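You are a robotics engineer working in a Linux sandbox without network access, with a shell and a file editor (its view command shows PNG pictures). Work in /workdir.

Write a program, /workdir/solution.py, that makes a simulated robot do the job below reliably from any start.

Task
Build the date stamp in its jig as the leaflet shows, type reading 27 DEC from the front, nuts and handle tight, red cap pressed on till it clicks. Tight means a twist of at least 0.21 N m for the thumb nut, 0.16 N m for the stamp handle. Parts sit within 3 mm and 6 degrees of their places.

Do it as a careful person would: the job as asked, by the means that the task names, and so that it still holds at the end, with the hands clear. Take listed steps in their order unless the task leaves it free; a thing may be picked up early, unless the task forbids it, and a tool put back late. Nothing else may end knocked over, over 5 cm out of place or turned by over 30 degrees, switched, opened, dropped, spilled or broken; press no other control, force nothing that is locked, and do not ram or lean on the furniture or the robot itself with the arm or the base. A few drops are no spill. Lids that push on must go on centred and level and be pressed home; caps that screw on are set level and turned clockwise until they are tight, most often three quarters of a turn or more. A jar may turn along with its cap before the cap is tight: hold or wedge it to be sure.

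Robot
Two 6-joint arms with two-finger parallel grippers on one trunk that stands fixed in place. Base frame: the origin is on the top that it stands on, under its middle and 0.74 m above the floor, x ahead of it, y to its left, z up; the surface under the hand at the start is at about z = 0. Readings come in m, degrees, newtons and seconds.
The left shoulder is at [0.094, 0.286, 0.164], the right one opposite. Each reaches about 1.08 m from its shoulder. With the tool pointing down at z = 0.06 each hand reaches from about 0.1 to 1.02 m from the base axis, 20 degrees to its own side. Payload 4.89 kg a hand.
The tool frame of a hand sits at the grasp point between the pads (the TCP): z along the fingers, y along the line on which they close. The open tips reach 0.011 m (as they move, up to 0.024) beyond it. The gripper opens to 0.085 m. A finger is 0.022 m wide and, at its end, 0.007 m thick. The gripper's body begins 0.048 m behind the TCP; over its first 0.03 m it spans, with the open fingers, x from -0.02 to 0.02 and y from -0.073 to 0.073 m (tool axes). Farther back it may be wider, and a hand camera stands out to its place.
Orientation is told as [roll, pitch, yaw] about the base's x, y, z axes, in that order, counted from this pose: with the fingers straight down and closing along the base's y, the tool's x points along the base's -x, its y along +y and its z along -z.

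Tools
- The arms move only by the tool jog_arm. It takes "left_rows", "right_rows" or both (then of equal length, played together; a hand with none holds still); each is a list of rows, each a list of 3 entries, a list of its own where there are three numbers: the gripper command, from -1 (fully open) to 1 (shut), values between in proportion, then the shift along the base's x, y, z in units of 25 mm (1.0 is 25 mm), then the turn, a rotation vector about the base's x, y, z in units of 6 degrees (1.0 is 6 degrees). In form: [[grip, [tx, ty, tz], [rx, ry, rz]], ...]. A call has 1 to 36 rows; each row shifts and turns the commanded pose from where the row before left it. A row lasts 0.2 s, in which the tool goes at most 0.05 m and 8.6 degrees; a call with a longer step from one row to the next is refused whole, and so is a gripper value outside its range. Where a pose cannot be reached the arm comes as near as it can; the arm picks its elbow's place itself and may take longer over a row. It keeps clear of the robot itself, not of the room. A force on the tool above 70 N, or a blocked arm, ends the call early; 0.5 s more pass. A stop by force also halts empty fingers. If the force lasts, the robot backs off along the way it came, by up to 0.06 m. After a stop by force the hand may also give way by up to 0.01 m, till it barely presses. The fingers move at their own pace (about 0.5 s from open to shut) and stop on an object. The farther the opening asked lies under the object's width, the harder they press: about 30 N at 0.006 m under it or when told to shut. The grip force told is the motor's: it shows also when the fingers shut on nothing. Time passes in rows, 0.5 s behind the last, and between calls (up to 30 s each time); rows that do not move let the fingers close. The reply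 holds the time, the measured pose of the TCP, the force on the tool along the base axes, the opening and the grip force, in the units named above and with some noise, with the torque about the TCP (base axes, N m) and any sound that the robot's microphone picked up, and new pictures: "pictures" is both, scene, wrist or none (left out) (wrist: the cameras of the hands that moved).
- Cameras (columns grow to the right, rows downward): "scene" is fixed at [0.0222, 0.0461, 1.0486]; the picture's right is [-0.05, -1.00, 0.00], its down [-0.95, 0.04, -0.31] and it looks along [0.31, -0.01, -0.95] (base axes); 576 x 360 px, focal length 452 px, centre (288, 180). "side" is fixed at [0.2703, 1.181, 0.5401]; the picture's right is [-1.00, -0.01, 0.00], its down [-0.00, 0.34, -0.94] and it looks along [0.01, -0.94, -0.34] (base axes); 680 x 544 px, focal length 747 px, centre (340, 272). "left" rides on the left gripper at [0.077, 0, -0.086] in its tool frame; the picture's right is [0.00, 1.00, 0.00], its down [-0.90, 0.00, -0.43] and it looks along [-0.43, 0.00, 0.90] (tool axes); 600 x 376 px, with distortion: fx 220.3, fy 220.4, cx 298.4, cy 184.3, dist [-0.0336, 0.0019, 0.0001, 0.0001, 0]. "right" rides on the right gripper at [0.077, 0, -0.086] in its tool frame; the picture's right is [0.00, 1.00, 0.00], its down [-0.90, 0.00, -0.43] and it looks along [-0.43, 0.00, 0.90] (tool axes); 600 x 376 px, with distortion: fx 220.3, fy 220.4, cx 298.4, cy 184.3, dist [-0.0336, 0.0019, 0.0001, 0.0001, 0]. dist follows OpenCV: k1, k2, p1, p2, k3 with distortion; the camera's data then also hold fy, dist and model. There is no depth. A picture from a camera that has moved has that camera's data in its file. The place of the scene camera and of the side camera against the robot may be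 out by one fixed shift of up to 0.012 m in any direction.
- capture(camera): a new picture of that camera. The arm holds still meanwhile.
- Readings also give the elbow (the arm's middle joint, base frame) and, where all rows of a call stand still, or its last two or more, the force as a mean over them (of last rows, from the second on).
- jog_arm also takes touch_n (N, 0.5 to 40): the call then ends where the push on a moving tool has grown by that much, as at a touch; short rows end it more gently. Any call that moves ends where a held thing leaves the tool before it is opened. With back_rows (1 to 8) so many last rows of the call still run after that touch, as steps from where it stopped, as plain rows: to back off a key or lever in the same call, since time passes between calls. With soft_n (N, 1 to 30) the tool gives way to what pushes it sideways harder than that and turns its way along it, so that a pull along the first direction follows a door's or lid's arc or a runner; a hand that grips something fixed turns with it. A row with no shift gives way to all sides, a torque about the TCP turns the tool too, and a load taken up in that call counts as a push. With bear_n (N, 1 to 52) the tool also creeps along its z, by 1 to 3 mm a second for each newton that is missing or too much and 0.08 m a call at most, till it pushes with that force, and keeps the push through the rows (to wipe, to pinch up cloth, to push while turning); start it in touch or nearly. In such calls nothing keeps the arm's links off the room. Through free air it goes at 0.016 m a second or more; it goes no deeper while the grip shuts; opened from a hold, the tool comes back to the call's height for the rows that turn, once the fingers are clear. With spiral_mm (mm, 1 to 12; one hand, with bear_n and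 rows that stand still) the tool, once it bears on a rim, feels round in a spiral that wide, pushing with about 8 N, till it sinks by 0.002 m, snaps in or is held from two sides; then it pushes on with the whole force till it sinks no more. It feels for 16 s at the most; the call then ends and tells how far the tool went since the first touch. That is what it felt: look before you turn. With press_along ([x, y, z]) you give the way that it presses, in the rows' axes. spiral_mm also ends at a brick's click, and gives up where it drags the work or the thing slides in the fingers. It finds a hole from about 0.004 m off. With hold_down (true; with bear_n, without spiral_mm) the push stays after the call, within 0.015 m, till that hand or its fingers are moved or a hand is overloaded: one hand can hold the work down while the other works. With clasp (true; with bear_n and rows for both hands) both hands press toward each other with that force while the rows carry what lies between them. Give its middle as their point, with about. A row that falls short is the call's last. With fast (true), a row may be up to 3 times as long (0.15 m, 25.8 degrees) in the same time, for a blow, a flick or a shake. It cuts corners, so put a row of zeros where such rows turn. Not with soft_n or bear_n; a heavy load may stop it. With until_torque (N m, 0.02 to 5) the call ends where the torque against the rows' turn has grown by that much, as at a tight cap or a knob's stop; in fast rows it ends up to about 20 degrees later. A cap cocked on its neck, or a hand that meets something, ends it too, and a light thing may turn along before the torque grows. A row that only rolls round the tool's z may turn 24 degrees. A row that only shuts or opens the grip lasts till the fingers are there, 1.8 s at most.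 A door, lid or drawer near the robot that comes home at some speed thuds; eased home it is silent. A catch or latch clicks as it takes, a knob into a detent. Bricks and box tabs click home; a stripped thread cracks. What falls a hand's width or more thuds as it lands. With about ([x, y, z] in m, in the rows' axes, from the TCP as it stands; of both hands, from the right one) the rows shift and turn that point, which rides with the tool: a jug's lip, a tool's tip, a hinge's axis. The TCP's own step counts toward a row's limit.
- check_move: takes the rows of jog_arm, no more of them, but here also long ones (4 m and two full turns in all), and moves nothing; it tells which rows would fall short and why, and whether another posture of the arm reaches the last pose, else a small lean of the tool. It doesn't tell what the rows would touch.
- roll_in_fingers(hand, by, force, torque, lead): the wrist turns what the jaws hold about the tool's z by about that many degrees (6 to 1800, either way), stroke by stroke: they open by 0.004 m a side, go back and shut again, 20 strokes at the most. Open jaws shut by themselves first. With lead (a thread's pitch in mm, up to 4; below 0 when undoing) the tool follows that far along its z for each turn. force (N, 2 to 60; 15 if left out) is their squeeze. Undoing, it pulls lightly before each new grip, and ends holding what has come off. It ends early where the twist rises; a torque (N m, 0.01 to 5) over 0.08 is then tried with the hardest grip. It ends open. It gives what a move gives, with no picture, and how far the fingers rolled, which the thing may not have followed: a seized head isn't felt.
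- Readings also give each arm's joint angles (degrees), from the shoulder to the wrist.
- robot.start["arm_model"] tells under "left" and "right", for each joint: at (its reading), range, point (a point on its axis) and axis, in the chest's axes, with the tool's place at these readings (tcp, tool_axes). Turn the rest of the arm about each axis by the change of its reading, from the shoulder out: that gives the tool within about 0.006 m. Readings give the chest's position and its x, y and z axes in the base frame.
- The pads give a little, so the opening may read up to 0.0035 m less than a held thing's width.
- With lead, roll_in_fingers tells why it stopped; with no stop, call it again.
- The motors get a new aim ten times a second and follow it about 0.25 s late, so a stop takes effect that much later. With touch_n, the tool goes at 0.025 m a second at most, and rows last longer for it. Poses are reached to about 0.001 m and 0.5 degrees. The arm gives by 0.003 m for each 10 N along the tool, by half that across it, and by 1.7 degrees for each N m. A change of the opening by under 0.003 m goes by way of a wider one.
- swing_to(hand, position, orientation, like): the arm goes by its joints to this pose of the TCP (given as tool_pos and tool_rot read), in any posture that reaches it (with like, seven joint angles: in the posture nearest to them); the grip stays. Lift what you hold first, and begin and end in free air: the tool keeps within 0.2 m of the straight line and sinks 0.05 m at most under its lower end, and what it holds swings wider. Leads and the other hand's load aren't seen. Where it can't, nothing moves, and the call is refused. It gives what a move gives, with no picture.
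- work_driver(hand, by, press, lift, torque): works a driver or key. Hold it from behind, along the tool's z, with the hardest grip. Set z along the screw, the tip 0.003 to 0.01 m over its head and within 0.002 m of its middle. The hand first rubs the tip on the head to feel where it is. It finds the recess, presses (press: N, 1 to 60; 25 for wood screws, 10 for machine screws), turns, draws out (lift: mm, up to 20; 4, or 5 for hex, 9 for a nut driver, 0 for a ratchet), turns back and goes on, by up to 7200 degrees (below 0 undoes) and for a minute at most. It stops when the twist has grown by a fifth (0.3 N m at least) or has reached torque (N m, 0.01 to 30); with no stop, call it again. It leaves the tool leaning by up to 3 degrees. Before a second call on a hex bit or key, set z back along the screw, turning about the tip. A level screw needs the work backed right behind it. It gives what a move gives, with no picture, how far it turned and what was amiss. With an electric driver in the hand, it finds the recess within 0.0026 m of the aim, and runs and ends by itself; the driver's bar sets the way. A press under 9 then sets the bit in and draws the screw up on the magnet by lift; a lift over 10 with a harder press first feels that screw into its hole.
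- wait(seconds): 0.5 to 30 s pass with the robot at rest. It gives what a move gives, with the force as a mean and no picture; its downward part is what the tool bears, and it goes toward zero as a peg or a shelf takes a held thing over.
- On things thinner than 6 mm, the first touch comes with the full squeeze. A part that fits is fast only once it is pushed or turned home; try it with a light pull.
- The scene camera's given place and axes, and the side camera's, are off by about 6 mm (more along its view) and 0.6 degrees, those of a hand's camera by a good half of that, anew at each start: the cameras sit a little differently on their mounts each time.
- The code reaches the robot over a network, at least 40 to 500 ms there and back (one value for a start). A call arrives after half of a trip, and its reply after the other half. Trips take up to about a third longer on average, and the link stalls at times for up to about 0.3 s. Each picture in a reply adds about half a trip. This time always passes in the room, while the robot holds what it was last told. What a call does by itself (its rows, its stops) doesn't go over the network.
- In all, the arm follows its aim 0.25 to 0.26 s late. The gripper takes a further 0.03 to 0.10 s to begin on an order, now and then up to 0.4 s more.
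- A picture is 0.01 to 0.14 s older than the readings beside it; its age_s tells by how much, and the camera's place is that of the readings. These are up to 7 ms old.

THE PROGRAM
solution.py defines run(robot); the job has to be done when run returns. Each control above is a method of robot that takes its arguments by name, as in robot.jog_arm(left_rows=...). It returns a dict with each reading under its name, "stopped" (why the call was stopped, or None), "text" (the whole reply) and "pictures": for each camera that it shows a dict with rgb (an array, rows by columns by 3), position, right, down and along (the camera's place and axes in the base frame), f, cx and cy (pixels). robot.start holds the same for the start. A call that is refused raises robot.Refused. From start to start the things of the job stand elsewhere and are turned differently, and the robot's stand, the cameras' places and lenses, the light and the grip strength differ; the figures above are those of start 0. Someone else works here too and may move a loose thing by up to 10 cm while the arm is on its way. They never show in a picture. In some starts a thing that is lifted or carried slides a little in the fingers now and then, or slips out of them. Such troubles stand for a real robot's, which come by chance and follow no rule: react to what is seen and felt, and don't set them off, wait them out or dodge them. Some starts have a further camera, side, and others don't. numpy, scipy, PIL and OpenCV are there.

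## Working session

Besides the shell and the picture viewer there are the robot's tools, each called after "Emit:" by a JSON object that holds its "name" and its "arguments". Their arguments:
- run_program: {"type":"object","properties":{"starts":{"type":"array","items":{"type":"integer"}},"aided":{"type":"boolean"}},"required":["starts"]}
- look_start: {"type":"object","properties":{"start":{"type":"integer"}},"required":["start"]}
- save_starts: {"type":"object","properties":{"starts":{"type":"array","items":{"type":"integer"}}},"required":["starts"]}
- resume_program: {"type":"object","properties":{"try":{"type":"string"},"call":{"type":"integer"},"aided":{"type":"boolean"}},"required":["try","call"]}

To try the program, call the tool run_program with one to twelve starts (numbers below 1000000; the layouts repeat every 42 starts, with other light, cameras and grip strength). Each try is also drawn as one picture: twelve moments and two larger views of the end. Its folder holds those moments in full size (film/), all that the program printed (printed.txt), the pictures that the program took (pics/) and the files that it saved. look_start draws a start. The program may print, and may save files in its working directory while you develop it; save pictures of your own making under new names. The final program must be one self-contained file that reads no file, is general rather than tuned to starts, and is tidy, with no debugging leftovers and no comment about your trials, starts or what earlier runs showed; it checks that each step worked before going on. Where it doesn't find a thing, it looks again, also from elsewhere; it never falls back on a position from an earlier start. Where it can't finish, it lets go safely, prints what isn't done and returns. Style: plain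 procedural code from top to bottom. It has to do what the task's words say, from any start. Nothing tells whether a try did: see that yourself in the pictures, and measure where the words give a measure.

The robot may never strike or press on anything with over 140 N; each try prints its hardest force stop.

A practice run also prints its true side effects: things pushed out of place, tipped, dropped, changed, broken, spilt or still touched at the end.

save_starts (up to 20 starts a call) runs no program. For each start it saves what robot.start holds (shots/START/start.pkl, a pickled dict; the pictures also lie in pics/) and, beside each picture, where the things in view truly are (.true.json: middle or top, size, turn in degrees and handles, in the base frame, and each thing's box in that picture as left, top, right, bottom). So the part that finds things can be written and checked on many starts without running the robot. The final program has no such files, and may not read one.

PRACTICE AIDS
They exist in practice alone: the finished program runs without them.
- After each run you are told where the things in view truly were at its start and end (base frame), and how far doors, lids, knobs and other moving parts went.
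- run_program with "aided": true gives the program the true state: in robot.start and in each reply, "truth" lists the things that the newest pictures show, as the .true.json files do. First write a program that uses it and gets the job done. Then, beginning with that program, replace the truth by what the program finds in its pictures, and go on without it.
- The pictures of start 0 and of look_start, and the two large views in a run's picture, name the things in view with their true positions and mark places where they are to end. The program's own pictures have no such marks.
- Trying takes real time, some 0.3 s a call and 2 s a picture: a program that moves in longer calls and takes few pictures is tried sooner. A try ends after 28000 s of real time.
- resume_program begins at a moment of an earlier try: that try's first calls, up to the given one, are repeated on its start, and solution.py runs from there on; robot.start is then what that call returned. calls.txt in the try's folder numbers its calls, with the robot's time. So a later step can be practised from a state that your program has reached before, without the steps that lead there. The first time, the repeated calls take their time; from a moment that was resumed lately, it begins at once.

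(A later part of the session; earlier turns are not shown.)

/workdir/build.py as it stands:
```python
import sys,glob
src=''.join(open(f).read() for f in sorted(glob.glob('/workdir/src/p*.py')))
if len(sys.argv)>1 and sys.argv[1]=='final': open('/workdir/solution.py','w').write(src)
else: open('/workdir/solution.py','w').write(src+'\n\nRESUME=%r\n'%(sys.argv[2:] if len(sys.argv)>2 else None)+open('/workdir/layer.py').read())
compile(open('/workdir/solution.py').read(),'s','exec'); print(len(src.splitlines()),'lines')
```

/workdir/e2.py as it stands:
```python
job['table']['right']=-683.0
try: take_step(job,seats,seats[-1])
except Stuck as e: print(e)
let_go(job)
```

```bash
cd /workdir; cat src/p60_find.py src/p70_look.py
```

```text
# ---------------------------------------------------------------------------
# Finding everything on the table.
# ---------------------------------------------------------------------------

def best_oblong(image, step, wide, deep, yaws):
    """Where a map best shows an oblong with nothing round it: the match, the cell and the yaw."""
    half = int((np.hypot(wide, deep) / 2 + 16) / step)
    cells = np.stack(np.meshgrid(*[np.arange(-half, half + 1) * step] * 2, indexing="ij"), -1)
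    best = (-np.inf, None, None)
    for yaw in yaws:
        outside = np.maximum(np.abs(cells @ heading(yaw)[:2]) - wide / 2, np.abs(cells @ heading(yaw + 90)[:2]) - deep / 2)
        inner, border = np.clip(0.5 - outside / step, 0, 1) * (outside > -22), (outside > step / 2) & (outside < 14)
        match = cv2.filter2D(image, -1, (inner / inner.sum() - 0.8 * border / border.sum()).astype(np.float32))
        if match.max() > best[0]:
            best = (match.max(), np.unravel_index(match.argmax(), match.shape), yaw)
    return best


def edge_map(views, grid):
    """The edges that the views agree on at the points of a grid, as the squares of their slopes along x and y."""
    total, count = np.zeros(grid.shape, np.float32), np.ones(grid.shape[:2] + (1,), np.float32)
    for view in views:
        spots = project(view, grid)
        seen = cv2.erode(in_view(view, spots).view(np.uint8), np.ones((3, 3), np.uint8))[..., None]
        dx, dy = np.gradient(sample(view["tone"], spots)[..., 0])
        total += seen * np.dstack([dx * dx, 2 * dx * dy, dy * dy]) / (dx * dx + dy * dy + 16)[..., None]
        count += seen
    return total / count


def find_table(job, views):
    """The table's side edges; the right one runs along a wall."""
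    grid = np.stack(np.meshgrid(np.arange(90, 400, 4.0), np.arange(-900, 900, 3.0), [0], indexing="ij"), -1)[:, :, 0]
    share = np.percentile(votes(views, grid, ["table"])[0], 85, axis=0) > 0.5
    runs = ndimage.label(ndimage.binary_closing(share, np.ones(20)))[0]
    span = grid[0, runs == np.bincount(runs[runs > 0]).argmax(), 1]
    foot = grid[:, np.abs(grid[0, :, 1] - span.min() + 8) < 22]
    job["table"].update(right=float(foot[0, edge_map(views, foot)[..., 2].mean(0).argmax(), 1]), left=float(span.max()))


def find_fixture(job, views, kind, wide, deep, height):
    grid = table_grid(job, height, 3)
    image = votes(views, grid, [COLOUR_OF[kind]] + ["cream"] * (kind == "case")).sum(0).astype(np.float32)
    image *= gaps(job["things"], grid.reshape(-1, 3) * (1, 1, 0) + 5 * UP).reshape(image.shape) > 4
    if kind == "leaflet":
        image = cv2.morphologyEx(image, cv2.MORPH_CLOSE, np.ones((5, 5)))
        image *= 1 - np.roll(image, int(deep / 3), 0)
    match, cell, yaw = best_oblong(image, 3, wide, deep, np.arange(-135, -44, 2.0))
    T = pose(grid[cell] * (1, 1, 0), UP * yaw)
    if kind == "leaflet":
        T = T @ pose((0, (193 - deep) / 2, 0))
    return [refine(views, thing(kind, T), [], STANDING, (3, 2, 1.5))] if match > 0.25 else []


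def find_shirt(job, views):
    """The cloth, as the cloud of the points that all views show green."""
    grid = np.stack([table_grid(job, z, 8) for z in range(4, 165, 10)])
    blobs = ndimage.label(votes(views, grid, ["green"], 1.5)[0] > 0.72)[0]
    if not blobs.any():
        return []
    cloud = grid[blobs == np.bincount(blobs[blobs > 0]).argmax()]
    middle = cloud.mean(0)
    return [thing("shirt", np.eye(4), {"pieces": [], "cloud": cKDTree(cloud), "middle": middle,
                                       "radius": np.linalg.norm(cloud - middle, axis=1).max()})]


def find_surroundings(job, views):
    """The table, the jig with its frame, and what else is not a part. The stamp is kept as far as it is built."""
    job["things"] = [item for item in job["things"] if item["fitted"]]
    if not job["things"]:
        find_table(job, views)
        for jig in find_fixture(job, views, "jig", 240, 84, 28):
            job["things"] = [dict(thing(kind, jig["pose"]), fitted=True) for kind in ("jig", "frame")]
    for kind, wide, deep, height in (("board", 230, 120, 8), ("case", 160, 110, 26), ("leaflet", 420, 18, 0)):
        job["things"] += find_fixture(job, views, kind, wide, deep, height)
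    for leaflet in all_of(job, "leaflet"):
        job["table"]["back"] = carry(leaflet["pose"], leaflet["shape"]["corners"])[:, 0].max() + 10
    job["things"] += find_shirt(job, views)


def best_views(views, place, count=6):
    """The views that show a place from nearest and most from above."""
    showing = [view for view in views if in_view(view, project(view, place + ring(12, 0, 4))).all()]
    rays = [camera(view)[:3, 3] - place for view in showing]
    return [showing[k] for k in np.argsort([np.linalg.norm(ray) / max(unit(ray)[2], 0.1) ** 2 for ray in rays])[:count]]


def open_ground(job, grid):
    """Which points are clear of the wall, the robot's feet and the leaflet, whose pictures show the parts too."""
    x, y, table = grid[..., 0], grid[..., 1], job["table"]
    clear = (np.hypot(x, y) > 60) & (x > 45) & (y > table["right"] + 12) & (y < table["left"] - 25)
    for shoulder in job["shoulder"].values():
        clear &= np.linalg.norm(grid[..., :2] - shoulder[:2], axis=-1) > 80
    for leaflet in all_of(job, "leaflet"):
        clear &= distance_to(leaflet["shape"], leaflet["pose"], grid.reshape(-1, 3)).reshape(clear.shape) > 8
    return clear


HEIGHTS = {"handle": range(12, 125, 8), "cap": range(6, 145, 6), "nut": range(8, 90, 6), "block": range(10, 72, 6)}


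def colour_peaks(job, views, kind, near, within):
    """Places where the views agree on a part's colour, the clearest first."""
    grid = np.stack([table_grid(job, z, 4) for z in HEIGHTS[kind]])
    grid = grid[:, np.abs(grid[0, :, 0, 0] - near[0]) < within][:, :, np.abs(grid[0, 0, :, 1] - near[1]) < within]
    if not grid.size:
        return []
    vote = ndimage.gaussian_filter(votes(views, grid, [COLOUR_OF[kind]])[0], (0.6, 1.5, 1.5), mode="nearest")
    peaks = (vote == ndimage.maximum_filter(vote, (len(grid), 7, 7))) & (vote > 0.2)
    places = grid[peaks][np.argsort(-vote[peaks])].astype(float)
    return places[open_ground(job, places)]


def best_strip(job, views, height):
    """The place and yaw of the clearest strip of steel, of the plate's size, at a height."""
    grid = table_grid(job, height, 3)
    edges, steel = edge_map(views, grid), votes(views, grid, ["steel"])[0].astype(np.float32) * open_ground(job, grid)
    for frame in all_of(job, "frame") if height < 50 else ():
        steel *= (np.abs(carry(inverse(frame["pose"]), grid)[..., :2]) > (100, 30)).any(-1)
    cells = np.stack(np.meshgrid(*[np.arange(-105, 106, 3)] * 2, indexing="ij"), -1)
    best = (-np.inf, None, None)
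    for yaw in np.arange(0, 180, 2.5):
        x, y, _ = heading(yaw)
        u, v = cells @ (x, y), cells @ (-y, x)
        lengthwise, crosswise = edges @ np.float32([y * y, -x * y, x * x]), edges @ np.float32([x * x, x * y, y * y])
        one_side, other_side, ends, inside = (cv2.filter2D(image, -1, np.float32(mask / mask.sum())) for image, mask in (
            (lengthwise, np.exp(-((v - 14) / 2.5) ** 2) * (abs(u) < 92)),
            (lengthwise, np.exp(-((v + 14) / 2.5) ** 2) * (abs(u) < 92)),
            (crosswise, np.exp(-((abs(u) - 95) / 3) ** 2) * (abs(v) < 13)), (steel, (abs(u) < 92) & (abs(v) < 12))))
        match = (np.minimum(one_side, other_side) + 0.4 * ends) * np.sqrt(np.maximum(inside, 0))
        if match.max() > best[0]:
            best = (match.max(), grid[np.unravel_index(match.argmax(), match.shape)].astype(float), yaw)
    return best[1:]


def plate_turns(yaw):
    return [pose(turn=UP * (yaw + more)) @ pose(turn=(0, pitch, 0)) for more in (-2, 0, 2) for pitch in range(-20, 21, 4)]


def roughness(views, plate):
    """How much the brightness changes from point to point over the plate's top, which is plain."""
    face = carry(plate["pose"], [(x, y, 8) for x in range(-72, 73, 3) for y in (-7, 0, 7) if abs(x) > 12])
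    tones = [sample(view["tone"], spots[in_view(view, spots)])[:, 0] for view in views for spots in [project(view, face)]]
    return np.abs(np.diff(np.concatenate(tones + [[0.0, 0.0]]))).mean()


def find_plate(job, views, things):
    """The best fit for the plate, at whatever height it lies."""
    fits = []
    for height in (8, 18, 30, 44, 62):
        place, yaw = best_strip(job, views, height)
        showing = best_views(views, place) or views
        fit = locate(showing, "plate", things, [place + 2.5 * UP], [plate_turns(yaw)], (5, 5, 7))
        fits.append(dict(fit, support=fit["support"] - max(0, roughness(showing, fit) - 4) / 60))
        if fits[-1]["support"] > GOOD_SUPPORT["plate"]:
            break
    return max(fits, key=lambda item: item["support"])


def overlaps(item, things):
    """Whether a part would lie within another."""
    core = carry(item["pose"], [piece["corners"].mean(0) for piece in item["shape"]["pieces"]])
    return any(distance_to(other["shape"], other["pose"], core).min() < 1.5 for other in things
               if other["kind"] in PARTS)


def find_parts(job, views, kind, count, things, near=(0, 0), within=np.inf):
    """Up to so many parts of a kind, other than those among the known things."""
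    if count == 0:
        return []
    if kind == "plate":
        return [item for item in [find_plate(job, views, things)] if item["support"] > LEAST_SUPPORT]
    found = []
    for place in colour_peaks(job, views, kind, near, within)[:count + 10]:
        known = things + found
        showing = best_views(views, place)
        if len(showing) < 2 or gaps([item for item in known if item["kind"] in PARTS], place[None])[0] < 3:
            continue
        spans = (7, 7, 10) if kind == "handle" else (5, 5, 10) if kind == "block" else (5, 5, 5)
        ray = unit(sum(unit(camera(view)[:3, 3] - place) for view in showing))
        places = [place + ray * rise * spans[2] for rise in (0, -1.6, 1.6)]
        item = locate(showing, kind, known, places, WAYS_TO_LIE[kind][:3 if within < np.inf else 2], spans)
        if item["support"] > LEAST_SUPPORT and not overlaps(item, known):
            found.append(item)
        if sum(item["support"] > GOOD_SUPPORT[kind] for item in found) == count:
            break
    return sorted(found, key=lambda item: -item["support"])[:count]


# ---------------------------------------------------------------------------
# Looking about.
# ---------------------------------------------------------------------------

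CAMERA_ON_HAND = (77.0, 0.0, -86.0)
# Places and pitches of the left tool from which its camera sees the table; the right one's are their mirror images.
LOOKOUTS = [((390, 400, 330), 0), ((340, 400, 262), 25), ((340, 210, 262), 25), ((330, 20, 262), 25),
            ((370, 130, 295), 0), ((435, 260, 315), 25)]


def look_round(job):
    """Views of the whole table from both hands; after the first round, from somewhat elsewhere."""
    views, stray = [], bool(job["grey"])
    for hand, side in SIDES.items():
        for (x, y, z), pitch in LOOKOUTS:
            aside, up, yaw = stray * job["chance"].uniform((-70, 0, -25), (70, 25, 25))
            if travel(job, hand, tool_at((x, side * y + aside, z + up), yaw, pitch)):
                views.append(take_view(job, hand))
    if not job["grey"]:
        find_grey(job, views)
    return [balance(job, view) for view in views]


def stations(place, T, offset):
    """Tool poses with a place at an offset in the tool's frame, or farther; the first are turned like T."""
    yaw = np.degrees(np.arctan2(-T[0, 1], T[1, 1]))
    upright = [tool_at((0, 0, 0), yaw + more) for more in (0, 40, -40, 90, -90, 135, -135, 180)]
    leaning = [[pose(turn=lean * heading(way)) @ turn for turn in upright for way in range(0, 360, 45)] for lean in (25, 42)]
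    for turns in [[T] + upright] + leaning:
        for farther, turn in product((0, 40, 90), turns):
            yield shifted(turn, place - carry(turn, np.add(offset, (0, 0, farther))))


def adds_a_side(job, hand, station, place, views):
    """Whether the camera would see a place from above, past its own arm, and from another side than the views do."""
    ray, chain = carry(station, CAMERA_ON_HAND) - place, posture(job, hand, station)["chain"]
    return (angle(ray, UP) < 58 and all(angle(ray, camera(view)[:3, 3] - place) > 15 for view in views)
            and all(distance_to_link(np.linspace(place, place + ray, 8), *chain[k:k + 2]) > 72 for k in range(1, 4)))


def look_at(job, hand, place, T, size=20.0, asides=(65, -65), views=()):
    """Adds views from several sides of something of a size at a place, with the tool turned like T if it can be."""
    views = list(views)
    for aside in asides:
        roomy = (station for station in stations(place, T, (20 + 0.25 * size, aside, 85 + 0.7 * size))
                 if adds_a_side(job, hand, station, place, views)
                 and room(job, hand, [station], jaw_width(job, hand), job["things"]) > FREE_AIR)
        if any(travel(job, hand, station) for station in islice(roomy, 4)):
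            views.append(take_view(job, hand))
            T = tool(job, hand)
    return views


def look_closely(job, hand, item, T):
    """Views of a part from two sides, by the given hand or, where that cannot get there, by the other."""
    place, size = middle_of(item), item["shape"]["radius"]
    views = look_at(job, hand, place, T, size)
    if len(views) < 2:
        views = look_at(job, other_hand(hand), place, tool(job, other_hand(hand)), size, views=views)
    return views


def nearer_hand(place):
    return "left" if place[1] > 0 else "right"


def survey(job):
    """Finds the jig and everything round it. The first time, it also learns how the cameras sit."""
    known = bool(all_of(job, "jig"))
    for _ in range(3):
        views = look_round(job)
        find_surroundings(job, views)
        if all_of(job, "jig"):
            break
    else:
        raise Stuck("the jig is not in sight")
    if not known:
        jig = all_of(job, "jig")[0]
        for hand in reversed(SIDES):
            for yaw, aside in ((-90, 30), (0, 0), (90, -30)):
                place = carry(jig["pose"], (-45 * np.sign(yaw), 0, FRAME_TOP))
                views += look_at(job, hand, place, tool_at(place, yaw), 50, [aside])
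        calibrate(job, views)
        find_table(job, views)
    for kind in PARTS:
        job["things"] += find_parts(job, views, kind, PARTS[kind] - len(all_of(job, kind)), job["things"])


def search_near(job, kind, place):
    """Looks from high up for parts of a kind that have got elsewhere near a place."""
    place, hand = place * (1, 1, 0), nearer_hand(place)
    views = look_at(job, hand, place, tool_at(place), 200, (90, 0, -90))
    job["things"] += find_parts(job, views, kind, PARTS[kind] - len(all_of(job, kind)), job["things"], place, 130)


def sight(job, item, views):
    """Fits a part anew, in whatever way it lies, to views from close by."""
    kind, things = item["kind"], others(job, item)
    yaw = np.degrees(np.arctan2(item["pose"][1, 0], item["pose"][0, 0]))
    ways = [plate_turns(yaw)] if kind == "plate" else WAYS_TO_LIE[kind]
    if len(views) > 1:
        fits = [fitted(views, item, things), locate(views, kind, things, [carry(item["pose"], CORES[kind])], ways, (7, 7, 7))]
        best = max(fits, key=lambda fit: fit["evidence"] * (1.03 if fit is fits[0] else 1))
        if best["support"] < GOOD_SUPPORT[kind] and kind != "plate":
            near = find_parts(job, views, kind, 1, things, middle_of(item), 30)
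            best = max([best] + near, key=lambda fit: fit["evidence"])
        if best["support"] > FAIR_SUPPORT[kind] and not overlaps(best, things):
            return item.update(best)
    raise Lost(f"the {kind} is not where it was")


def confirm(job, item, views):
    """Fits a part to the views once more, and makes sure that the newest shows it unmoved."""
    things = others(job, item)
    fit = fitted(views, item, things)
    newest = refine(views[-1:], fit, things, STANDING, (5, 3, 2, 1.5))
    if newest["support"] < LEAST_SUPPORT - 0.04 or np.linalg.norm(middle_of(newest) - middle_of(fit)) > 2.5:
        raise Lost(f"the {item['kind']} has moved")
    if item["kind"] in ROUND:
        fit["pose"] = pose_from_axes(fit["pose"][:3, 3], item["pose"][:3, 1], fit["pose"][:3, 2])
    item.update(fit)


def check_load(job, hand, view):
    """Finds from a hand's own view how far its load has slid toward the finger tips."""
    item, T = job["held"][hand], tool(job, hand)
    views, axes = [dict(view, free=free_of(view, finger_boxes(view["width"])[:1]))], block_diag(T[:3, :3], T[:3, :3])
    sliding = axes @ np.diag([1e6, 2, 0.02, 1e6, 1e6, 1e6]) @ axes.T
    fits = [refine(views, dict(item, pose=shifted(item["pose"], slide * T[:3, 2])), others(job, item), sliding, (3, 2, 1.5))
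            for slide in range(-6, 13, 3)]
    slide = max((middle_of(max(fits, key=lambda fit: fit["evidence"])) - middle_of(item)) @ T[:3, 2], -item["slid"])
    if abs(slide) > 2:
        item.update(in_hand=shifted(item["in_hand"], slide * UP), slid=item["slid"] + slide)
        follow_load(job, hand)
```

```bash
cd /workdir; cat src/p80_grips.py; cat layer.py
```

```text
# ---------------------------------------------------------------------------
# Choosing a grip.
# ---------------------------------------------------------------------------

def hold(place, depth, widths, cost=0.0, turn=(0, 0, 0), slides=(0, 6, -6), floor=-np.inf, lifts=True):
    """A place on a part that the pads can hold: how far the tips reach past it, its width by the way of closing,
    how far off their middle it may lie, the height on the part that the tips must stay above, and whether
    the part can be lifted by it without swinging."""
    return {"pose": pose(place, turn), "depth": depth, "widths": widths, "cost": cost, "slides": slides,
            "floor": floor, "lifts": lifts}


def all_round(width):
    return dict.fromkeys(range(0, 360, 20), width)


AWKWARD = 6.0    # the cost of a grip that serves only to put the part somewhere better
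HOLDS = {"block": [hold((0, 0, 30), 6, {0: 24, 90: 20, 180: 24, 270: 20}),
                   hold((0, 0, 20), 6, {0: 40, 180: 40}, AWKWARD, turn=(90, 0, 0))],
         "plate": [hold((x, 0, 4), 2.5, {0: 28, 180: 28}, abs(x) / 15) for x in (0, 20, -20)]
         + [hold((0, 0, 13), 3.5, all_round(8), AWKWARD, slides=(0, 5, -5, 9, -9), floor=9.4)]
         + [hold((x, 0, 4), 2.5, {0: 28, 180: 28}, AWKWARD, lifts=False) for x in (50, -50, 70, -70, 86, -86)],
         "nut": [hold((0, 0, 10.3), 4.8, all_round(27.6))],
         "handle": [hold((0, 0, 55), 10, all_round(33.6))],
         "cap": [hold((0, 0, 6.5), 4, all_round(31.4), slides=(0, 6, -6, 10, -10))]}
# The turns about its own axis in which a part may sit on its seat.
SPINS = {"block": (0,), "plate": (0, 180), "nut": range(0, 360, 24), "handle": range(0, 360, 24), "cap": range(0, 360, 24)}
# How high above its seat a part first meets what it goes into or onto.
ENTRY = {"block": 20.0, "plate": 22.0, "nut": 14.0, "handle": 13.0, "cap": 6.0}
# A thread's pitch, how high above the seat it takes, and the twist in N m to which it is tightened.
THREADS = {"nut": {"pitch": 1.0, "run": 6.1, "twist": 0.28}, "handle": {"pitch": 1.25, "run": 4.9, "twist": 0.22}}
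# A nut that is tightened alone tips the plate up. So each stops this far short till both are on.
NUT_SLACK = 0.8
STEEPEST = 58.0    # how far the tool may lean from straight down


def seat_pose(seat):
    return seat["base"]["pose"] @ pose(seat["place"])


@lru_cache
def grips(kind):
    """The ways to hold a part, as poses of the tool in the part's frame. Plain ones serve to fit it."""
    leans = [0] + [way * lean for lean in (12, 24, 35, 45, 55, 70, 90, 110, 125, 135, 150, 180) for way in (1, -1)]
    found = []
    for part in HOLDS[kind]:
        for (spin, width), lean, slide, share in product(part["widths"].items(), leans, part["slides"], (1, 0.55, 0.1)):
            tips = part["pose"] @ pose(turn=UP * spin) @ pose(turn=(0, lean, 0)) @ DOWN @ pose((slide, 0, share * part["depth"]))
            if (slide and not lean) or tips[2, 3] - 11 * abs(tips[2, 0]) < part["floor"]:
                continue
            plain = lean == 0 and share > 0.5 and part["cost"] < AWKWARD
            found.append({"pose": backed(tips, tip_reach(width)), "width": width, "plain": plain, "lifts": part["lifts"],
                          "cost": part["cost"] + AWKWARD * (not plain and part["cost"] < AWKWARD) + abs(lean) / 20
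                          + abs(slide) / 8 + 3 * (1 - share) + 2 * (width < part["widths"][0])})
    return found


def seat_tools(job, hand, kind, grip, width, seat, things):
    """The poses of the tool, roomy enough and in the order of its roll, that put a part so held on its seat."""
    rises = (0, 12, ENTRY[kind] + 35)
    tools = [seat_pose(seat) @ pose(turn=UP * spin) @ grip for spin in SPINS[kind]]
    tools = [T for T in tools if angle(T[:3, 2], -UP) < (4 if len(tools) > 2 else 9)
             and room(job, hand, [shifted(T, UP * rise) for rise in rises], width + 10, things) > 0.8]
    return sorted(tools, key=lambda T: posture(job, hand, T)["roll"])


def resting_pose(item, grip, width):
    """The best way to put down a part so held: upright, or on its side, or as it lies now.
    Gives how often it must be put down in all till it stands, and the pose."""
    cloud, extra = hand_cloud(round(width + 10))
    tilt = angle(item["pose"][:3, 2], UP)
    ways = [(1, np.eye(4))] + [(2, pose(turn=grip[:3, 1] * quarter)) for quarter in (90, -90) if tilt > 110]
    for stages, P in ways + [(2 + (tilt > 110), item["pose"])] * int(tilt > 60):
        P = shifted(P, -UP * carry(P, item["shape"]["corners"])[:, 2].min())
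        if angle((P @ grip)[:3, 2], -UP) < STEEPEST and (carry(P @ grip, cloud)[:, 2] - extra).min() > 1.2:
            return stages, P
    return np.inf, None


def approach_for(job, hand, T, width, things):
    """From how far back and how wide open the jaws may come at a grip, and a cost for how tight it is; or None."""
    if room(job, hand, [T, shifted(T, 15 * UP), shifted(T, 35 * UP)], width, things) < 2.5:
        return None
    hover = next((back for back in (65, 45, 30) if room(job, hand, [backed(T, back)], IDLE_WIDTH, things) > FREE_AIR / 2 + 1), 0)
    way_in = [backed(T, back) for back in (5, 15, 30, 48) if back <= hover]
    for cost, spare, needed in ((0, 18, 7.0), (0.7, 16, 4.0), (2, 12, 3.0), (4, 8, 2.0)) if hover else ():
        if room(job, hand, [T], width + spare, things) > 2 and room(job, hand, way_in, width + spare, things) > needed:
            return {"hover": hover, "opening": width + spare, "cost": cost + (65 - hover) / 5}
    return None


def is_barred(job, hand, T):
    return any(hand == barred and np.allclose(T[:3, :3], B[:3, :3], atol=0.15) and np.allclose(T[:3, 3], B[:3, 3], atol=8)
               for barred, B in job["barred"])


def plan_grip(job, item, seat, things, most=3):
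    """The best grip on a part, or None. It serves to fit the part, or else to put it down so many times at most."""
    choices, turned = [], {hand: tool(job, hand)[:3, :3] for hand in SIDES}
    for grip in grips(item["kind"]):
        T = item["pose"] @ grip["pose"]
        if T[2, 2] < -np.cos(np.radians(STEEPEST)) and (grip["plain"] or most):
            for hand, side in SIDES.items():
                swing = (3 - np.trace(T[:3, :3].T @ turned[hand])) / 4
                far_side = np.clip(-side * T[1, 3] / 100, -0.3, 1.5)
                choices.append((grip["cost"] + 3 * (1 + T[2, 2]) + 0.6 * swing + far_side, hand, grip, T))
    best = {"cost": np.inf}
    for cost, hand, grip, T in sorted(choices, key=lambda choice: choice[0]):
        if cost > best["cost"]:
            break
        if is_barred(job, hand, T) or not in_reach(job, hand, T):
            continue
        direct = grip["plain"] and bool(seat_tools(job, hand, item["kind"], grip["pose"], grip["width"], seat, things))
        stages = 0 if direct else resting_pose(item, grip["pose"], grip["width"])[0]
        if not grip["lifts"]:
            stages = stages + 2 if item["pose"][2, 3] < 3 else np.inf
        cost += AWKWARD * (stages - (not grip["plain"]))
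        approach = approach_for(job, hand, T, grip["width"], things) if stages <= most and cost < best["cost"] else None
        if approach is not None and cost + approach["cost"] < best["cost"]:
            best = dict(grip | approach, hand=hand, tool=T, direct=direct, cost=cost + approach["cost"])
    return best if "hand" in best else None


def free_spots(job, hand, item, seat):
    """Poses of the tool that put the part in its hand on the open table, where it can then be taken in a better way."""
    things, grip = others(job, item), inverse(item["in_hand"])
    stages, P = resting_pose(dict(item, pose=item["found"]), item["grip"], item["width"])
    if P is None:
        return
    spots = table_grid(job, 0, 25).reshape(-1, 3).astype(float)
    spots = spots[(spots[:, 0] > 130) & (spots[:, 1] > job["table"]["right"] + 130) & (spots[:, 1] < job["table"]["left"] - 130)]
    gap = gaps(things, spots + 8 * UP, -np.inf)
    cost = np.linalg.norm(spots - middle_of(item), axis=1) - 4 * np.minimum(gap, 80) + np.abs(spots[:, 0] - 330)
    for spot in spots[gap > 40][np.argsort(cost[gap > 40])][:150]:
        stands = [pose(spot, UP * yaw) @ shifted(P, -carry(P, item["shape"]["middle"]) * (1, 1, 0)) for yaw in range(0, 360, 30)]
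        for stand in sorted(stands, key=lambda S: np.linalg.norm(turn_between(tool(job, hand), S @ grip))):
            T = stand @ grip
            if (gaps(things, carry(stand, item["shape"]["points"]), -np.inf).min() > 22
                    and room(job, hand, [shifted(T, 12 * UP), shifted(T, 45 * UP), backed(T, 50)], item["width"] + 12, things) > 11
                    and plan_grip(job, dict(item, pose=stand), seat, things, stages - 1)):
                yield T
                break


def way_to_drag(job, hand, item, seat):
    """Poses of the tool that slide the part in its hand over the table, well into where it can be lifted; or None."""
    here, things, grip = tool(job, hand), others(job, item), item["in_hand"]
    rim = carry(grip, item["shape"]["points"][::2])
    least = min(8.0, gaps(things, carry(here, rim), -np.inf).min() - 1)
    for turn, far, way in product((0, 15, -15, 35, -35), range(60, 250, 30), range(0, 360, 10)):
        poses = line(here, nudged(here, np.concatenate([far * heading(way), turn * UP]), here[:3, 3]), 10)
        if (all(in_reach(job, hand, T) and gaps(things, carry(T, rim), -np.inf).min() > least for T in poses[::-1])
                and room(job, hand, poses + [backed(poses[-1], 50)], item["width"] + 8, things) > 1.5
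                and all(plan_grip(job, dict(item, pose=T @ grip), seat, things, 1) for T in (poses[-4], poses[-1]))):
            return poses
    return None
# ---- development layer: logging only ----
import pickle as _pk, time as _tm, traceback as _tb, os as _os
np.set_printoptions(suppress=True, precision=1, linewidth=200)
_L = {'calls': 0, 'truth': [], 'views': [], 'job': None, 't0': _tm.time(), 'states': []}
def _kind(n):
    for k in ('block','plate','nut','cap','handle','jig','frame','case','board','leaflet','shirt'):
        if k in n: return k
_F = open('log.txt', 'w')
def _p(*a): print('[%d %.0fs]' % (_L['calls'], _L['job']['reading']['t'] if _L['job'] else 0), *a, flush=True, file=_F)
def _err(it):
    c = [t for t in _L['truth'] if _kind(t['name']) == it['kind']]
    if not c: return ''
    m = middle_of(it); t = min(c, key=lambda t: np.linalg.norm(np.array(t['centre']) * 1000 - m))
    o = ' ERR %s tilt %s' % (m - np.array(t['centre']) * 1000, t.get('tilt'))
    if it['kind'] in ('block', 'plate', 'frame'): o += ' dyaw %.1f' % ((np.degrees(np.arctan2(it['pose'][1, 0], it['pose'][0, 0])) - t['yaw'] + 90) % 180 - 90)
    return o
def _d(it):
    return '%s%s at %s tilt %.0f s%.2f%s' % (it['kind'], it['sign'] or '', middle_of(it), angle(it['pose'][:3, 2], UP), it.get('support', 0), ' m%.2f' % it['match'] if 'match' in it else '')
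class _R:
    def __init__(s, r): s._r = r; s.start = r.start; s.Refused = r.Refused
    def __getattr__(s, n):
        def f(**k):
            _L['calls'] += 1
            try: r = getattr(s._r, n)(**k)
            except s._r.Refused as e:
                _p('REFUSED', n, str(e)[:200]); raise
            if n == 'capture' and r.get('truth'): _L['truth'] = r['truth']['things'] if isinstance(r['truth'], dict) else r['truth']
            if n == 'check_move':
                if 'fall short' in r['text']: _p('   short:', r['text'][:160].replace('\n', ' '))
            elif r.get('stopped') or r.get('heard') or 'out of reach' in r['text']:
                h = k.get('hand') or k.get('camera') or ('left' if 'left_rows' in k else 'right')
                _p('   stop', n, {a: b for a, b in k.items() if 'rows' not in a}, str(r.get('stopped'))[:75], 'heard', r.get('heard'), 'F', r[h + '_contact_force'], 'Tz', r[h + '_ft_torque'][2], 'z %.1f' % (1000 * r[h + '_tool_pos'][2]), 'OOR' * ('out of reach' in r['text']), r.get('fingers rolled', ''))
            return r
        return f
def _slim(job):
    return _pk.dumps({k: v for k, v in job.items() if k != 'robot'} | {'things': [dict(t, shape=None if t['kind'] in SHAPES else t['shape']) for t in job['things']], 'held': None,
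        'held_i': {h: next((i for i, t in enumerate(job['things']) if t is v), None) for h, v in job['held'].items()}, 'reading': {k: v for k, v in job['reading'].items() if k not in ('pictures', 'truth')}})
def _wrap(name, after=None, before=None):
    f = globals()[name]
    def g(*a, **k):
        t = _tm.process_time()
        if before: before(*a, **k)
        try: r = f(*a, **k)
        except (Lost, Stuck) as e:
            _p(name, 'raised', e); raise
        if after: after(r, _tm.process_time() - t, *a, **k)
        return r
    globals()[name] = g
def _a_view(r, dt, job, hand):
    _L['views'].append({k: v for k, v in r.items() if k in ('hand', 'told', 'focal', 'centre', 'warp', 'tool', 'width')} | {'png': cv2.imencode('.png', r['rgb'])[1], 'truth': _L['truth'], 'call': _L['calls'], 'job': _slim(job)})
    r['n'] = len(_L['views']) - 1
_wrap('take_view', _a_view)
def _a_job(r, dt, robot): _L['job'] = r
_wrap('new_job', _a_job)
def _a_survey(r, dt, job):
    keep = _L['truth']; _L['truth'] = list({(t['name'], tuple(t['centre'])): t for v in _L['views'][-18:] for t in v['truth']}.values())
    _p('survey cpu %.0f' % dt, {k: round(v) for k, v in job['table'].items()}, 'views', len(_L['views']))
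    for it in job['things']:
        if it['kind'] != 'shirt': _p('      ', _d(it), _err(it))
    _L['truth'] = keep
_wrap('survey', _a_survey)
_wrap('calibrate', lambda r, dt, job, v: _p('calibrate %.2f n=%d' % (r, len(v)), [(m[:3, 3], turn_between(np.eye(4), m)) for m in job['mount'].values()]))
_wrap('search_near', lambda r, dt, job, kind, p: _p('search_near cpu %.0f' % dt, p, [_d(it) for it in all_of(job, kind) if not it['fitted'] and np.linalg.norm(middle_of(it) - p) < 200]))
_wrap('sight', lambda r, dt, job, it, v: _p(' sight v%s' % [x.get('n') for x in v], _d(it), _err(it), 'cpu %.1f' % dt))
_wrap('confirm', lambda r, dt, job, it, v: _p(' confirm', _d(it), _err(it)))
def _a_plan(r, dt, job, it, seat, things, most=3):
    if most == 3: _p(' plan cpu %.1f' % dt, r and '%s direct=%s plain=%s w%.0f open%.0f cost%.1f lean %.0f roll %.0f grip %s' % (r['hand'], r['direct'], r['plain'], r['width'], r['opening'], r['cost'], angle(r['tool'][:3, 2], -UP), posture(job, r['hand'], r['tool'])['roll'], r['pose'][:3, 3]))
_wrap('plan_grip', _a_plan)
def _a_grasp(r, dt, job, it, seat, views): _p(' grasp', r and 'width %.1f in_hand %s' % (jaw_width(job, r['hand']), it['in_hand'][:3, 3]))
_wrap('grasp', _a_grasp)
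def _b_load(job, hand, view): _L['ih'] = job['held'][hand]['in_hand']
def _a_load(r, dt, job, hand, view):
    it = job['held'][hand]; m = it['shape']['middle']
    _p('  load v%d' % view['n'], 'shift', carry(it['in_hand'], m) - carry(_L['ih'], m), 'turn', turn_between(_L['ih'], it['in_hand']), _err(it), 'Fz', job['reading'][hand + '_contact_force'][2])
_wrap('check_load', _a_load, _b_load)
_wrap('aim_at_seat', lambda r, dt, job, hand, seat: _p('  aim', None if r is None else r[:3, 3] - tool(job, hand)[:3, 3], 'base', seat['base']['pose'][:3, 3], _err(seat['base'])))
def _b_settle(job, hand, goal, within): _L['sc'] = _L['calls']
_wrap('settle', lambda r, dt, job, hand, goal, within: _p('  settle n%d' % (_L['calls'] - _L['sc']), tool(job, hand)[:3, 3] - goal[:3, 3], turn_between(goal, tool(job, hand))), _b_settle)
_wrap('started', lambda r, dt, it, seat: offset_from(it, seat)[0] < 10 and _p('  started', r, np.array(offset_from(it, seat))))
_wrap('lower_onto', lambda r, dt, *a: _p(' lower_onto', r))
_wrap('free_roll', lambda r, dt, job, hand, it, T, way: _p('  free_roll', way, r, 'roll %.0f' % posture(job, hand, T)['roll'], job['reading'][hand + '_joint angles'][-1]))
_wrap('tighten', lambda r, dt, *a: _p(' tighten', r))
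_wrap('run_down', lambda r, dt, job, plan, seat, depth: _p(' run_down %.1f' % depth, 'z %.1f' % tool(job, plan['hand'])[2, 3]))
_wrap('press_home', lambda r, dt, *a: _p(' press_home', r))
_wrap('set_down', lambda r, dt, job, hand, seat: _p(' set_down', tool(job, hand)[:3, 3], 'cpu %.1f' % dt))
def _b_sits(job, it, seat, views): _L['of'] = offset_from; _L['offs'] = []; globals()['offset_from'] = lambda *a: (_L['offs'].append(_L['of'](*a)), _L['offs'][-1])[1]
def _a_sits(r, dt, job, it, seat, views): globals()['offset_from'] = _L['of']; _p(' sits_right v%s' % [x.get('n') for x in views], r, np.array(_L['offs'][-1]), _err(it))
_wrap('sits_right', _a_sits, _b_sits)
_wrap('route_to', lambda r, dt, job, hand, goal, *a: (r is None or dt > 3) and _p('   route', hand, goal[:3, 3], r and len(r), 'cpu %.1f' % dt))
def _b_step(job, seats, seat):
    _p('==== step', seat['name'], 'real %.0f cpu %.0f' % (_tm.time() - _L['t0'], _tm.process_time()))
    ix = lambda v: next(i for i, t in enumerate(job['things']) if t is v)
    _L['states'].append((seat['name'], _L['calls'], _slim(job), [{k: ix(v) if k in ('base', 'part') else v for k, v in s.items()} for s in seats])); _save()
_wrap('take_step', None, _b_step)
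_wrap('install', None, lambda job, seat: _p('== install', seat['name']))
def _save(): _pk.dump({'views': _L['views'], 'states': _L['states']}, open('log.pkl', 'wb'))
def _restore(job, blob):
    st = _pk.loads(blob); st['things'] = [dict(t, shape=SHAPES.get(t['kind'], t['shape'])) for t in st['things']]
    st['held'] = {h: None if i is None else st['things'][i] for h, i in st.pop('held_i').items()}
    job.update({k: v for k, v in st.items() if k not in ('reading', 'parked')}); return job
_run = run
def run(robot):
    try:
        if RESUME:
            name, calls, blob, seats = [s for s in _pk.load(open('/workdir/runs/%s/log.pkl' % RESUME[0], 'rb'))['states'] if s[1] == int(RESUME[1])][0]
            robot.start.setdefault('arm_model', _pk.load(open('/workdir/shots/0/start.pkl', 'rb'))['arm_model'])
            robot.start.setdefault('chest position', [0.0001, 0.0, 0.1641])
            job = _restore(new_job(_R(robot)), blob); _L['calls'] = calls
            seats = [{k: job['things'][v] if k in ('base', 'part') else v for k, v in s.items()} for s in seats]
            first = [s['name'] for s in seats].index(name)
            if len(RESUME) > 2: exec(open('/workdir/' + RESUME[2]).read(), globals() | locals())
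            else:
                try:
                    for seat in seats[first:]: take_step(job, seats, seat)
                except Stuck as e: print('Stopped', e)
                let_go(job)
        else: _run(_R(robot))
    except Exception: print(_tb.format_exc())
    import resource; _p('END real %.0f cpu %.0f rss %d' % (_tm.time() - _L['t0'], _tm.process_time(), resource.getrusage(0).ru_maxrss // 1000)); _save()
```

```bash
cd /workdir; cat src/p90_work.py
```

```text
# ---------------------------------------------------------------------------
# Handling the parts.
# ---------------------------------------------------------------------------

def withdraw(job, hand):
    """Draws an empty hand back along its fingers till it is in free air."""
    here, width = tool(job, hand), jaw_width(job, hand)
    for back in range(0, 101, 10):
        if room(job, hand, [backed(here, back)], max(width, IDLE_WIDTH), job["things"]) > FREE_AIR + 6:
            break
        if not in_reach(job, hand, backed(here, back + 10)):
            break
    if back:
        move_to(job, hand, backed(here, back), 12)
    if abs(job["width"][hand] - IDLE_WIDTH) > 3:
        set_jaws(job, hand, IDLE_WIDTH)


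def release(job, hand, item):
    job["held"][hand] = None
    set_jaws(job, hand, item["width"] + 10)


def squeeze(job, hand, item, opening):
    """Shuts the jaws, and makes sure that they hold something as wide as the part."""
    set_jaws(job, hand, 0.0)
    if not -4 < jaw_width(job, hand) - item["width"] < 2.5:
        set_jaws(job, hand, opening)
        raise Lost(f"the fingers missed the {item['kind']}")


def may_be(item, sign):
    """Whether a part may be the one with a sign. A block that stands and was seen from close by must show it."""
    if sign is None or item["sign"] == sign:
        return True
    return item["match"] < 0.8 if item["pose"][2, 2] < 0.9 else item["match"] < 0.7 and not item.get("seen")


def inspect(job, item, seat):
    """Looks closely at a part, if it can with the hand that is to take it. Gives the views."""
    plan = plan_grip(job, item, seat, others(job, item))
    hand = plan["hand"] if plan else nearer_hand(middle_of(item))
    views = look_closely(job, hand, item, plan["tool"] if plan else tool(job, hand))
    sight(job, item, views)
    item["seen"] = True
    return views


def hover_over(job, item, seat):
    """Brings a hand to the start of the best grip on a part that it can get to. Gives the plan."""
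    for _ in range(8):
        plan = plan_grip(job, item, seat, others(job, item))
        if plan is None and not job["leeway"]:
            job["leeway"] = LEEWAY
            continue
        if plan is None:
            break
        if travel(job, plan["hand"], backed(plan["tool"], plan["hover"]), [plan["tool"], shifted(plan["tool"], 35 * UP)]):
            return plan
        job["barred"].append((plan["hand"], plan["tool"]))
    raise Lost(f"no hand gets at the {item['kind']}")


def grasp(job, item, seat, views):
    """Takes hold of a part that the views show. Gives the plan that it followed, or None."""
    plan = hover_over(job, item, seat)
    hand = plan["hand"]
    set_jaws(job, hand, plan["opening"])
    confirm(job, item, views + [take_view(job, hand)])
    T = item["pose"] @ plan["pose"]
    if np.linalg.norm(turn_between(plan["tool"], T)) > 10 or not may_be(item, seat["sign"]):
        return None
    move_to(job, hand, backed(T, min(plan["hover"], 45)))
    if move_to(job, hand, T, 5, touch_n=6):
        settle(job, hand, T, 0.8)
    elif np.linalg.norm(tool(job, hand)[:3, 3] - T[:3, 3]) < 3:
        move_to(job, hand, backed(tool(job, hand), 1.5))
    else:
        job["barred"].append((hand, T))
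        raise Lost(f"the fingers met something on the way to the {item['kind']}")
    item.update(width=plan["width"], grip=plan["pose"], found=item["pose"], slid=0.0)
    squeeze(job, hand, item, plan["opening"])
    miss = carry(inverse(tool(job, hand)), T[:3, 3])
    item["in_hand"] = shifted(inverse(plan["pose"]), miss * (1, 0, 1))
    job["held"][hand] = item
    return plan


def set_down(job, hand, seat):
    """Puts what a hand holds on the open table, so that it can be taken in a better way; or else back."""
    item = job["held"][hand]
    spots = islice(free_spots(job, hand, item, seat), 6)
    goal = next((T for T in spots if travel(job, hand, shifted(T, 45 * UP), [T])), None)
    if goal is None:
        goal = item["found"] @ inverse(item["in_hand"])
        job["barred"].append((hand, goal))
        if not travel(job, hand, shifted(goal, 35 * UP), [goal]):
            raise Stuck(f"there is no place to put the {item['kind']} down")
    move_to(job, hand, shifted(goal, 22 * UP), 8)
    move_to(job, hand, shifted(goal, -6 * UP), 2, touch_n=4)
    release(job, hand, item)
    withdraw(job, hand)


def drag(job, hand, seat):
    """Slides what a hand holds by one end to where it can be taken in the middle."""
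    item = job["held"][hand]
    poses = way_to_drag(job, hand, item, seat)
    if poses is None:
        job["barred"].append((hand, tool(job, hand)))
    else:
        move(job, hand, [shifted(T, 0.7 * UP) for T in poses], touch_n=8)
    job["held"][hand] = None
    set_jaws(job, hand, item["width"] + 8)
    withdraw(job, hand)


def offset_from(item, seat):
    """How far a part is beside its seat and above it, and by how much it is turned from how it should sit."""
    local = inverse(seat_pose(seat)) @ item["pose"]
    turned = angle(local[:3, 2], UP)
    if len(SPINS[item["kind"]]) <= 2:
        turned = min(np.linalg.norm(turn_between(pose(turn=UP * spin), local)) for spin in SPINS[item["kind"]])
    return np.hypot(*local[:2, 3]), local[2, 3], turned


def started(item, seat):
    """Whether a part has gone well into or onto its seat."""
    beside, above, turned = offset_from(item, seat)
    return beside < 3.5 and turned < 8 and above < {"nut": 10.0, "handle": 9.0, "cap": 4.0}.get(item["kind"], 8.0)


def first_tool(job, hand, kind, tools):
    """Of the tool's poses at a seat, the one with the longest way to turn on for a screw, else the handiest."""
    rolls = np.array([posture(job, hand, T)["roll"] for T in tools])
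    if kind not in THREADS:
        return tools[np.abs(rolls - posture(job, hand, tool(job, hand))["roll"] / 2).argmin()]
    runs = np.concatenate([[0], np.cumsum(np.diff(rolls) > 30)])
    return tools[np.flatnonzero(runs == np.bincount(runs).argmax())[-1]]


def aim_at_seat(job, hand, seat):
    """Looks at the load and the seat together. Gives the tool's pose that unites them, or None."""
    item, base, view = job["held"][hand], seat["base"], take_view(job, hand)
    check_load(job, hand, view)
    base["pose"] = refine([view], base, others(job, base), FIRM, (2.5, 2, 1.5))["pose"]
    tools = seat_tools(job, hand, item["kind"], inverse(item["in_hand"]), item["width"], seat, others(job, item))
    return next((T for T in tools if np.linalg.norm(turn_between(tool(job, hand), T)) < 11), None)


def lower_onto(job, hand, seat):
    """Carries a part to its seat and lowers it till it rests there. Tells whether it does."""
    item = job["held"][hand]
    entry = ENTRY[item["kind"]]
    tools = seat_tools(job, hand, item["kind"], inverse(item["in_hand"]), item["width"], seat, others(job, item))
    goal = first_tool(job, hand, item["kind"], tools) if tools else None
    if goal is None or not travel(job, hand, shifted(goal, UP * (entry + 35)), [goal]):
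        return False
    for attempt in range(4):
        for _ in range(1 if attempt else 2):
            goal = aim_at_seat(job, hand, seat)
            if goal is None:
                move_by(job, hand, 30 * UP)
                return False
            goal = shifted(goal, bool(attempt) * job["chance"].normal(size=3) * (0.4, 0.4, 0))
            move_to(job, hand, shifted(goal, UP * (entry + 5)), 5, touch_n=6)
            settle(job, hand, shifted(goal, UP * (entry + 5)), 0.55)
        depth = -UP * (entry + 8)
        move_by(job, hand, depth, 2, touch_n=8 if item["kind"] in ("block", "plate") else 4)
        if not started(item, seat) and offset_from(item, seat)[1] > entry - 4:
            move(job, hand, [tool(job, hand)] * 3, bear_n=8, spiral_mm=3)
        if started(item, seat):
            return True
        move_by(job, hand, UP * max(0, entry + 8 - offset_from(item, seat)[1]), 5)
    move_by(job, hand, 30 * UP)
    return False


def free_roll(job, hand, item, T, way):
    """How far the tool can roll from T, clockwise from above or against it."""
    things, turn = others(job, item), 0
    while turn < 300 and room(job, hand, [T @ pose(turn=UP * way * (turn + 12))], item["width"] + 12, things) > 2.5:
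        turn += 12
    return turn


def run_down(job, plan, seat, depth):
    """Turns a nut or the handle so far down its thread, stroke by stroke, or till it is snug."""
    hand = plan["hand"]
    item, here = job["held"][hand], tool(job, hand)
    pitch, above = THREADS[item["kind"]]["pitch"], offset_from(item, seat)[1]
    seated = pose_from_axes(seat_pose(seat)[:3, 3] + UP * plan["pose"][2, 3], here[:3, 1], -UP)
    forth, back = (free_roll(job, hand, item, seated, way) for way in (1, -1))
    stroke, step, to_go, pivot = forth, 8, 360 * depth / pitch, item["pose"][:3, 3]
    while to_go > 0:
        here, stroke = tool(job, hand), min(stroke, to_go)
        turns = np.linspace(0, stroke, int(stroke / step) + 2)[1:]
        poses = [nudged(here, np.array([0, 0, -pitch * turn / 360, 0, 0, -turn]), pivot) for turn in turns]
        snug = not move(job, hand, poses, until_torque=0.08)
        to_go, above = to_go - stroke, above - pitch * stroke / 360
        if snug or to_go <= 0:
            break
        job["held"][hand] = None
        set_jaws(job, hand, item["width"] + 10)
        lowered = shifted(seated, UP * max(above, 0))
        move(job, hand, [lowered @ pose(turn=UP * turn) for turn in np.linspace(forth, -back, (forth + back) // 22 + 2)])
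        squeeze(job, hand, item, item["width"] + 10)
        stroke, step, pivot = max(forth + back, 24), 12, tool(job, hand)[:3, 3]


def tighten(job, plan, item, seat):
    """Screws a nut or the handle home, and lets go of it. Tells whether it took the full twist."""
    hand, thread = plan["hand"], THREADS[item["kind"]]
    run_down(job, plan, seat, offset_from(item, seat)[1] + 2.5 * thread["pitch"])
    job["held"][hand], job["width"][hand] = None, item["width"] + 10
    for _ in range(2):
        job["reading"] = job["robot"].roll_in_fingers(hand=hand, by=540, lead=thread["pitch"], torque=thread["twist"])
        if "torque asked for" in str(job["reading"]["stopped"]):
            return True
    return False


def press_home(job, hand):
    """Presses the cap down till it clicks. Tells whether it did."""
    for options in ({"bear_n": 16}, {"bear_n": 24, "spiral_mm": 2}):
        if "snap" in job["heard"] or "click" in job["heard"]:
            break
        move(job, hand, [tool(job, hand)] * 8, **options)
    return "snap" in job["heard"] or "click" in job["heard"]


def sits_right(job, item, seat, views):
    """Whether the views show a part on its seat. A nut that is not yet tight may stand a little higher."""
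    things, spins = others(job, item), [seat_pose(seat) @ pose(turn=UP * spin) for spin in SPINS[item["kind"]]]
    seated = dict(item, pose=min(spins, key=lambda T: np.linalg.norm(turn_between(item["pose"], T))))
    fit = max((refine(views, seated, things, LEVEL, reaches) for reaches in ((2, 1.5, 1.5), (6, 4, 3, 2, 1.5))),
              key=lambda fit: fit["evidence"])
    if seat["sign"] is not None:
        fit = read_sign(views, fit, things)
    beside, above, turned = offset_from(fit, seat)
    if len(views) < 2 or fit["support"] < FAIR_SUPPORT[item["kind"]] or fit["sign"] != seat["sign"]:
        return False
    slack = NUT_SLACK * (item["kind"] == "nut" and not seat.get("tighten"))
    right = beside < 2.5 and -2.2 < above < 2.2 + slack and turned < 5
    item["pose"] = shifted(fit["pose"], -above * UP) if right and not slack else fit["pose"]
    return right


def place_part(job, item, seat):
    """One attempt to get a part onto its seat, or at least into a better place. Tells whether it is fitted."""
    kind, views = item["kind"], inspect(job, item, seat)
    if kind not in ROUND and started(item, seat) and sits_right(job, item, seat, views):
        return True
    plan = grasp(job, item, seat, views) if may_be(item, seat["sign"]) else None
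    if plan is None:
        return False
    hand, fast, job["heard"] = plan["hand"], True, ""
    if not plan["lifts"]:
        drag(job, hand, seat)
        return False
    if not (plan["plain"] and started(item, seat)):
        move_by(job, hand, 35 * UP, 5, touch_n=15)
        if not (plan["direct"] and lower_onto(job, hand, seat)):
            set_down(job, hand, seat)
            return False
    elif kind not in THREADS:
        move_by(job, hand, -8 * UP, 1, touch_n=4)
    if kind == "cap":
        fast = press_home(job, hand)
    elif kind == "handle" or seat.get("tighten"):
        fast = tighten(job, plan, item, seat)
    elif kind == "nut":
        run_down(job, plan, seat, min(offset_from(item, seat)[1], THREADS[kind]["run"]) - NUT_SLACK)
    release(job, hand, item)
    item["pose"] = shifted(item["pose"], -UP * offset_from(item, seat)[1])
    withdraw(job, hand)
    return sits_right(job, item, seat, look_closely(job, hand, item, tool(job, hand))) and fast


def choose(job, seat):
    """The loose part that is likeliest to be the right one for a seat, or None."""
    loose = [item for item in all_of(job, seat["kind"]) if not item["fitted"] and may_be(item, seat["sign"])]
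    if seat["sign"] is not None:
        return max(loose, key=lambda item: item["matches"][seat["sign"]], default=None)
    return min(loose, key=lambda item: (not started(item, seat), item.get("attempts", 0) // 3, -round(item["pose"][2, 2], 1),
                                        np.linalg.norm(middle_of(item) - seat_pose(seat)[:3, 3])), default=None)


def install(job, seat):
    """Finds the part for a seat and fits it there. When it is lost, it is looked for nearby, then everywhere."""
    losses = 0
    for _ in range(16):
        item = choose(job, seat)
        if item is None:
            survey(job)
            continue
        item["attempts"] = item.get("attempts", 0) + 1
        try:
            item["fitted"] = place_part(job, item, seat)
        except Lost as lost:
            print(f"{seat['name']}: {lost}; looking again")
            for hand in SIDES:
                withdraw(job, hand)
            job["things"], losses = others(job, item), losses + 1
            if losses % 2:
                search_near(job, item["kind"], middle_of(item))
            else:
                survey(job)
        if item["fitted"]:
            seat["part"], job["barred"], job["leeway"] = item, [], 0
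            return
    raise Stuck(f"the {seat['name']} " + ("would not go to its place" if item else "is not in sight"))


def check_type(job, seats):
    """Reads the whole line of type from the front, and sets again any block that is amiss."""
    frame = seats[0]["base"]
    for _ in range(3):
        place = carry(frame["pose"], (0, 0, 50))
        hand = max(SIDES, key=lambda hand: np.linalg.norm(tool(job, hand)[:3, 3] - parking(hand)[:3, 3]))
        views = look_at(job, hand, place, tool_at(place), 40, (50, -50))
        amiss = [seat for seat in seats if not sits_right(job, seat["part"], seat, views)]
        if not amiss:
            return
        for seat in amiss:
            seat.pop("part")["fitted"] = False
            install(job, seat)
    raise Stuck("the type does not stay in its pockets")


def tighten_nuts(job, seats):
    """Tightens both nuts, the higher one first, and then that one again."""
    first, second = sorted(seats, key=lambda seat: -offset_from(seat["part"], seat)[1])
    for seat in (first, second, first):
        seat["tighten"], seat.pop("part")["fitted"] = True, False
        install(job, seat)


def let_go(job):
    """Puts down whatever is still in a hand, and takes the hands away."""
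    for hand in SIDES:
        try:
            if job["held"][hand] is not None:
                move_by(job, hand, -UP * job["held"][hand]["pose"][2, 3], 5, touch_n=4)
                release(job, hand, job["held"][hand])
        except Lost as lost:
            print(lost)
        withdraw(job, hand)
    for hand in SIDES:
        try:
            park(job, hand)
        except Stuck as stuck:
            print(stuck)


# The stamp in the leaflet's order: what each step is called, its part and sign, what that goes on, and where on it.
STEPS = ([(f"type block {sign}", "block", sign, "frame", (x, 0, 14)) for sign, x in TYPE.items()]
         + [("top plate", "plate", None, "frame", (0, 0, 54))]
         + [(f"{side} thumb nut", "nut", None, "frame", (x, 0, 62)) for side, x in zip(("left", "right"), POSTS)]
         + [("handle", "handle", None, "plate", (0, 0, 8)), ("red cap", "cap", None, "handle", (0, 0, 67))])


def take_step(job, seats, seat):
    """Finishes what a part will cover or rest on, and fits the part."""
    if seat["kind"] == "plate":
        check_type(job, [other for other in seats if other["kind"] == "block"])
    if seat["kind"] == "handle":
        tighten_nuts(job, [other for other in seats if other["kind"] == "nut"])
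    seat["base"] = next(item for item in all_of(job, seat["on"]) if item["fitted"])
    install(job, seat)
    print(f"{seat['name']}: fitted")


def run(robot):
    job = new_job(robot)
    seats = [dict(zip(("name", "kind", "sign", "on", "place"), step)) for step in STEPS]
    try:
        clear_the_view(job)
        survey(job)
        for seat in seats:
            take_step(job, seats, seat)
    except (Stuck, robot.Refused) as trouble:
        print(f"Stopped: {trouble}. Not done: {', '.join(seat['name'] for seat in seats if 'part' not in seat)}.")
    let_go(job)
```

```bash
cd /workdir; cp -r src src_023; python3 build.py final; grep -n "open(\|pickle\|truth" solution.py | head
```

```text
1864 lines
```

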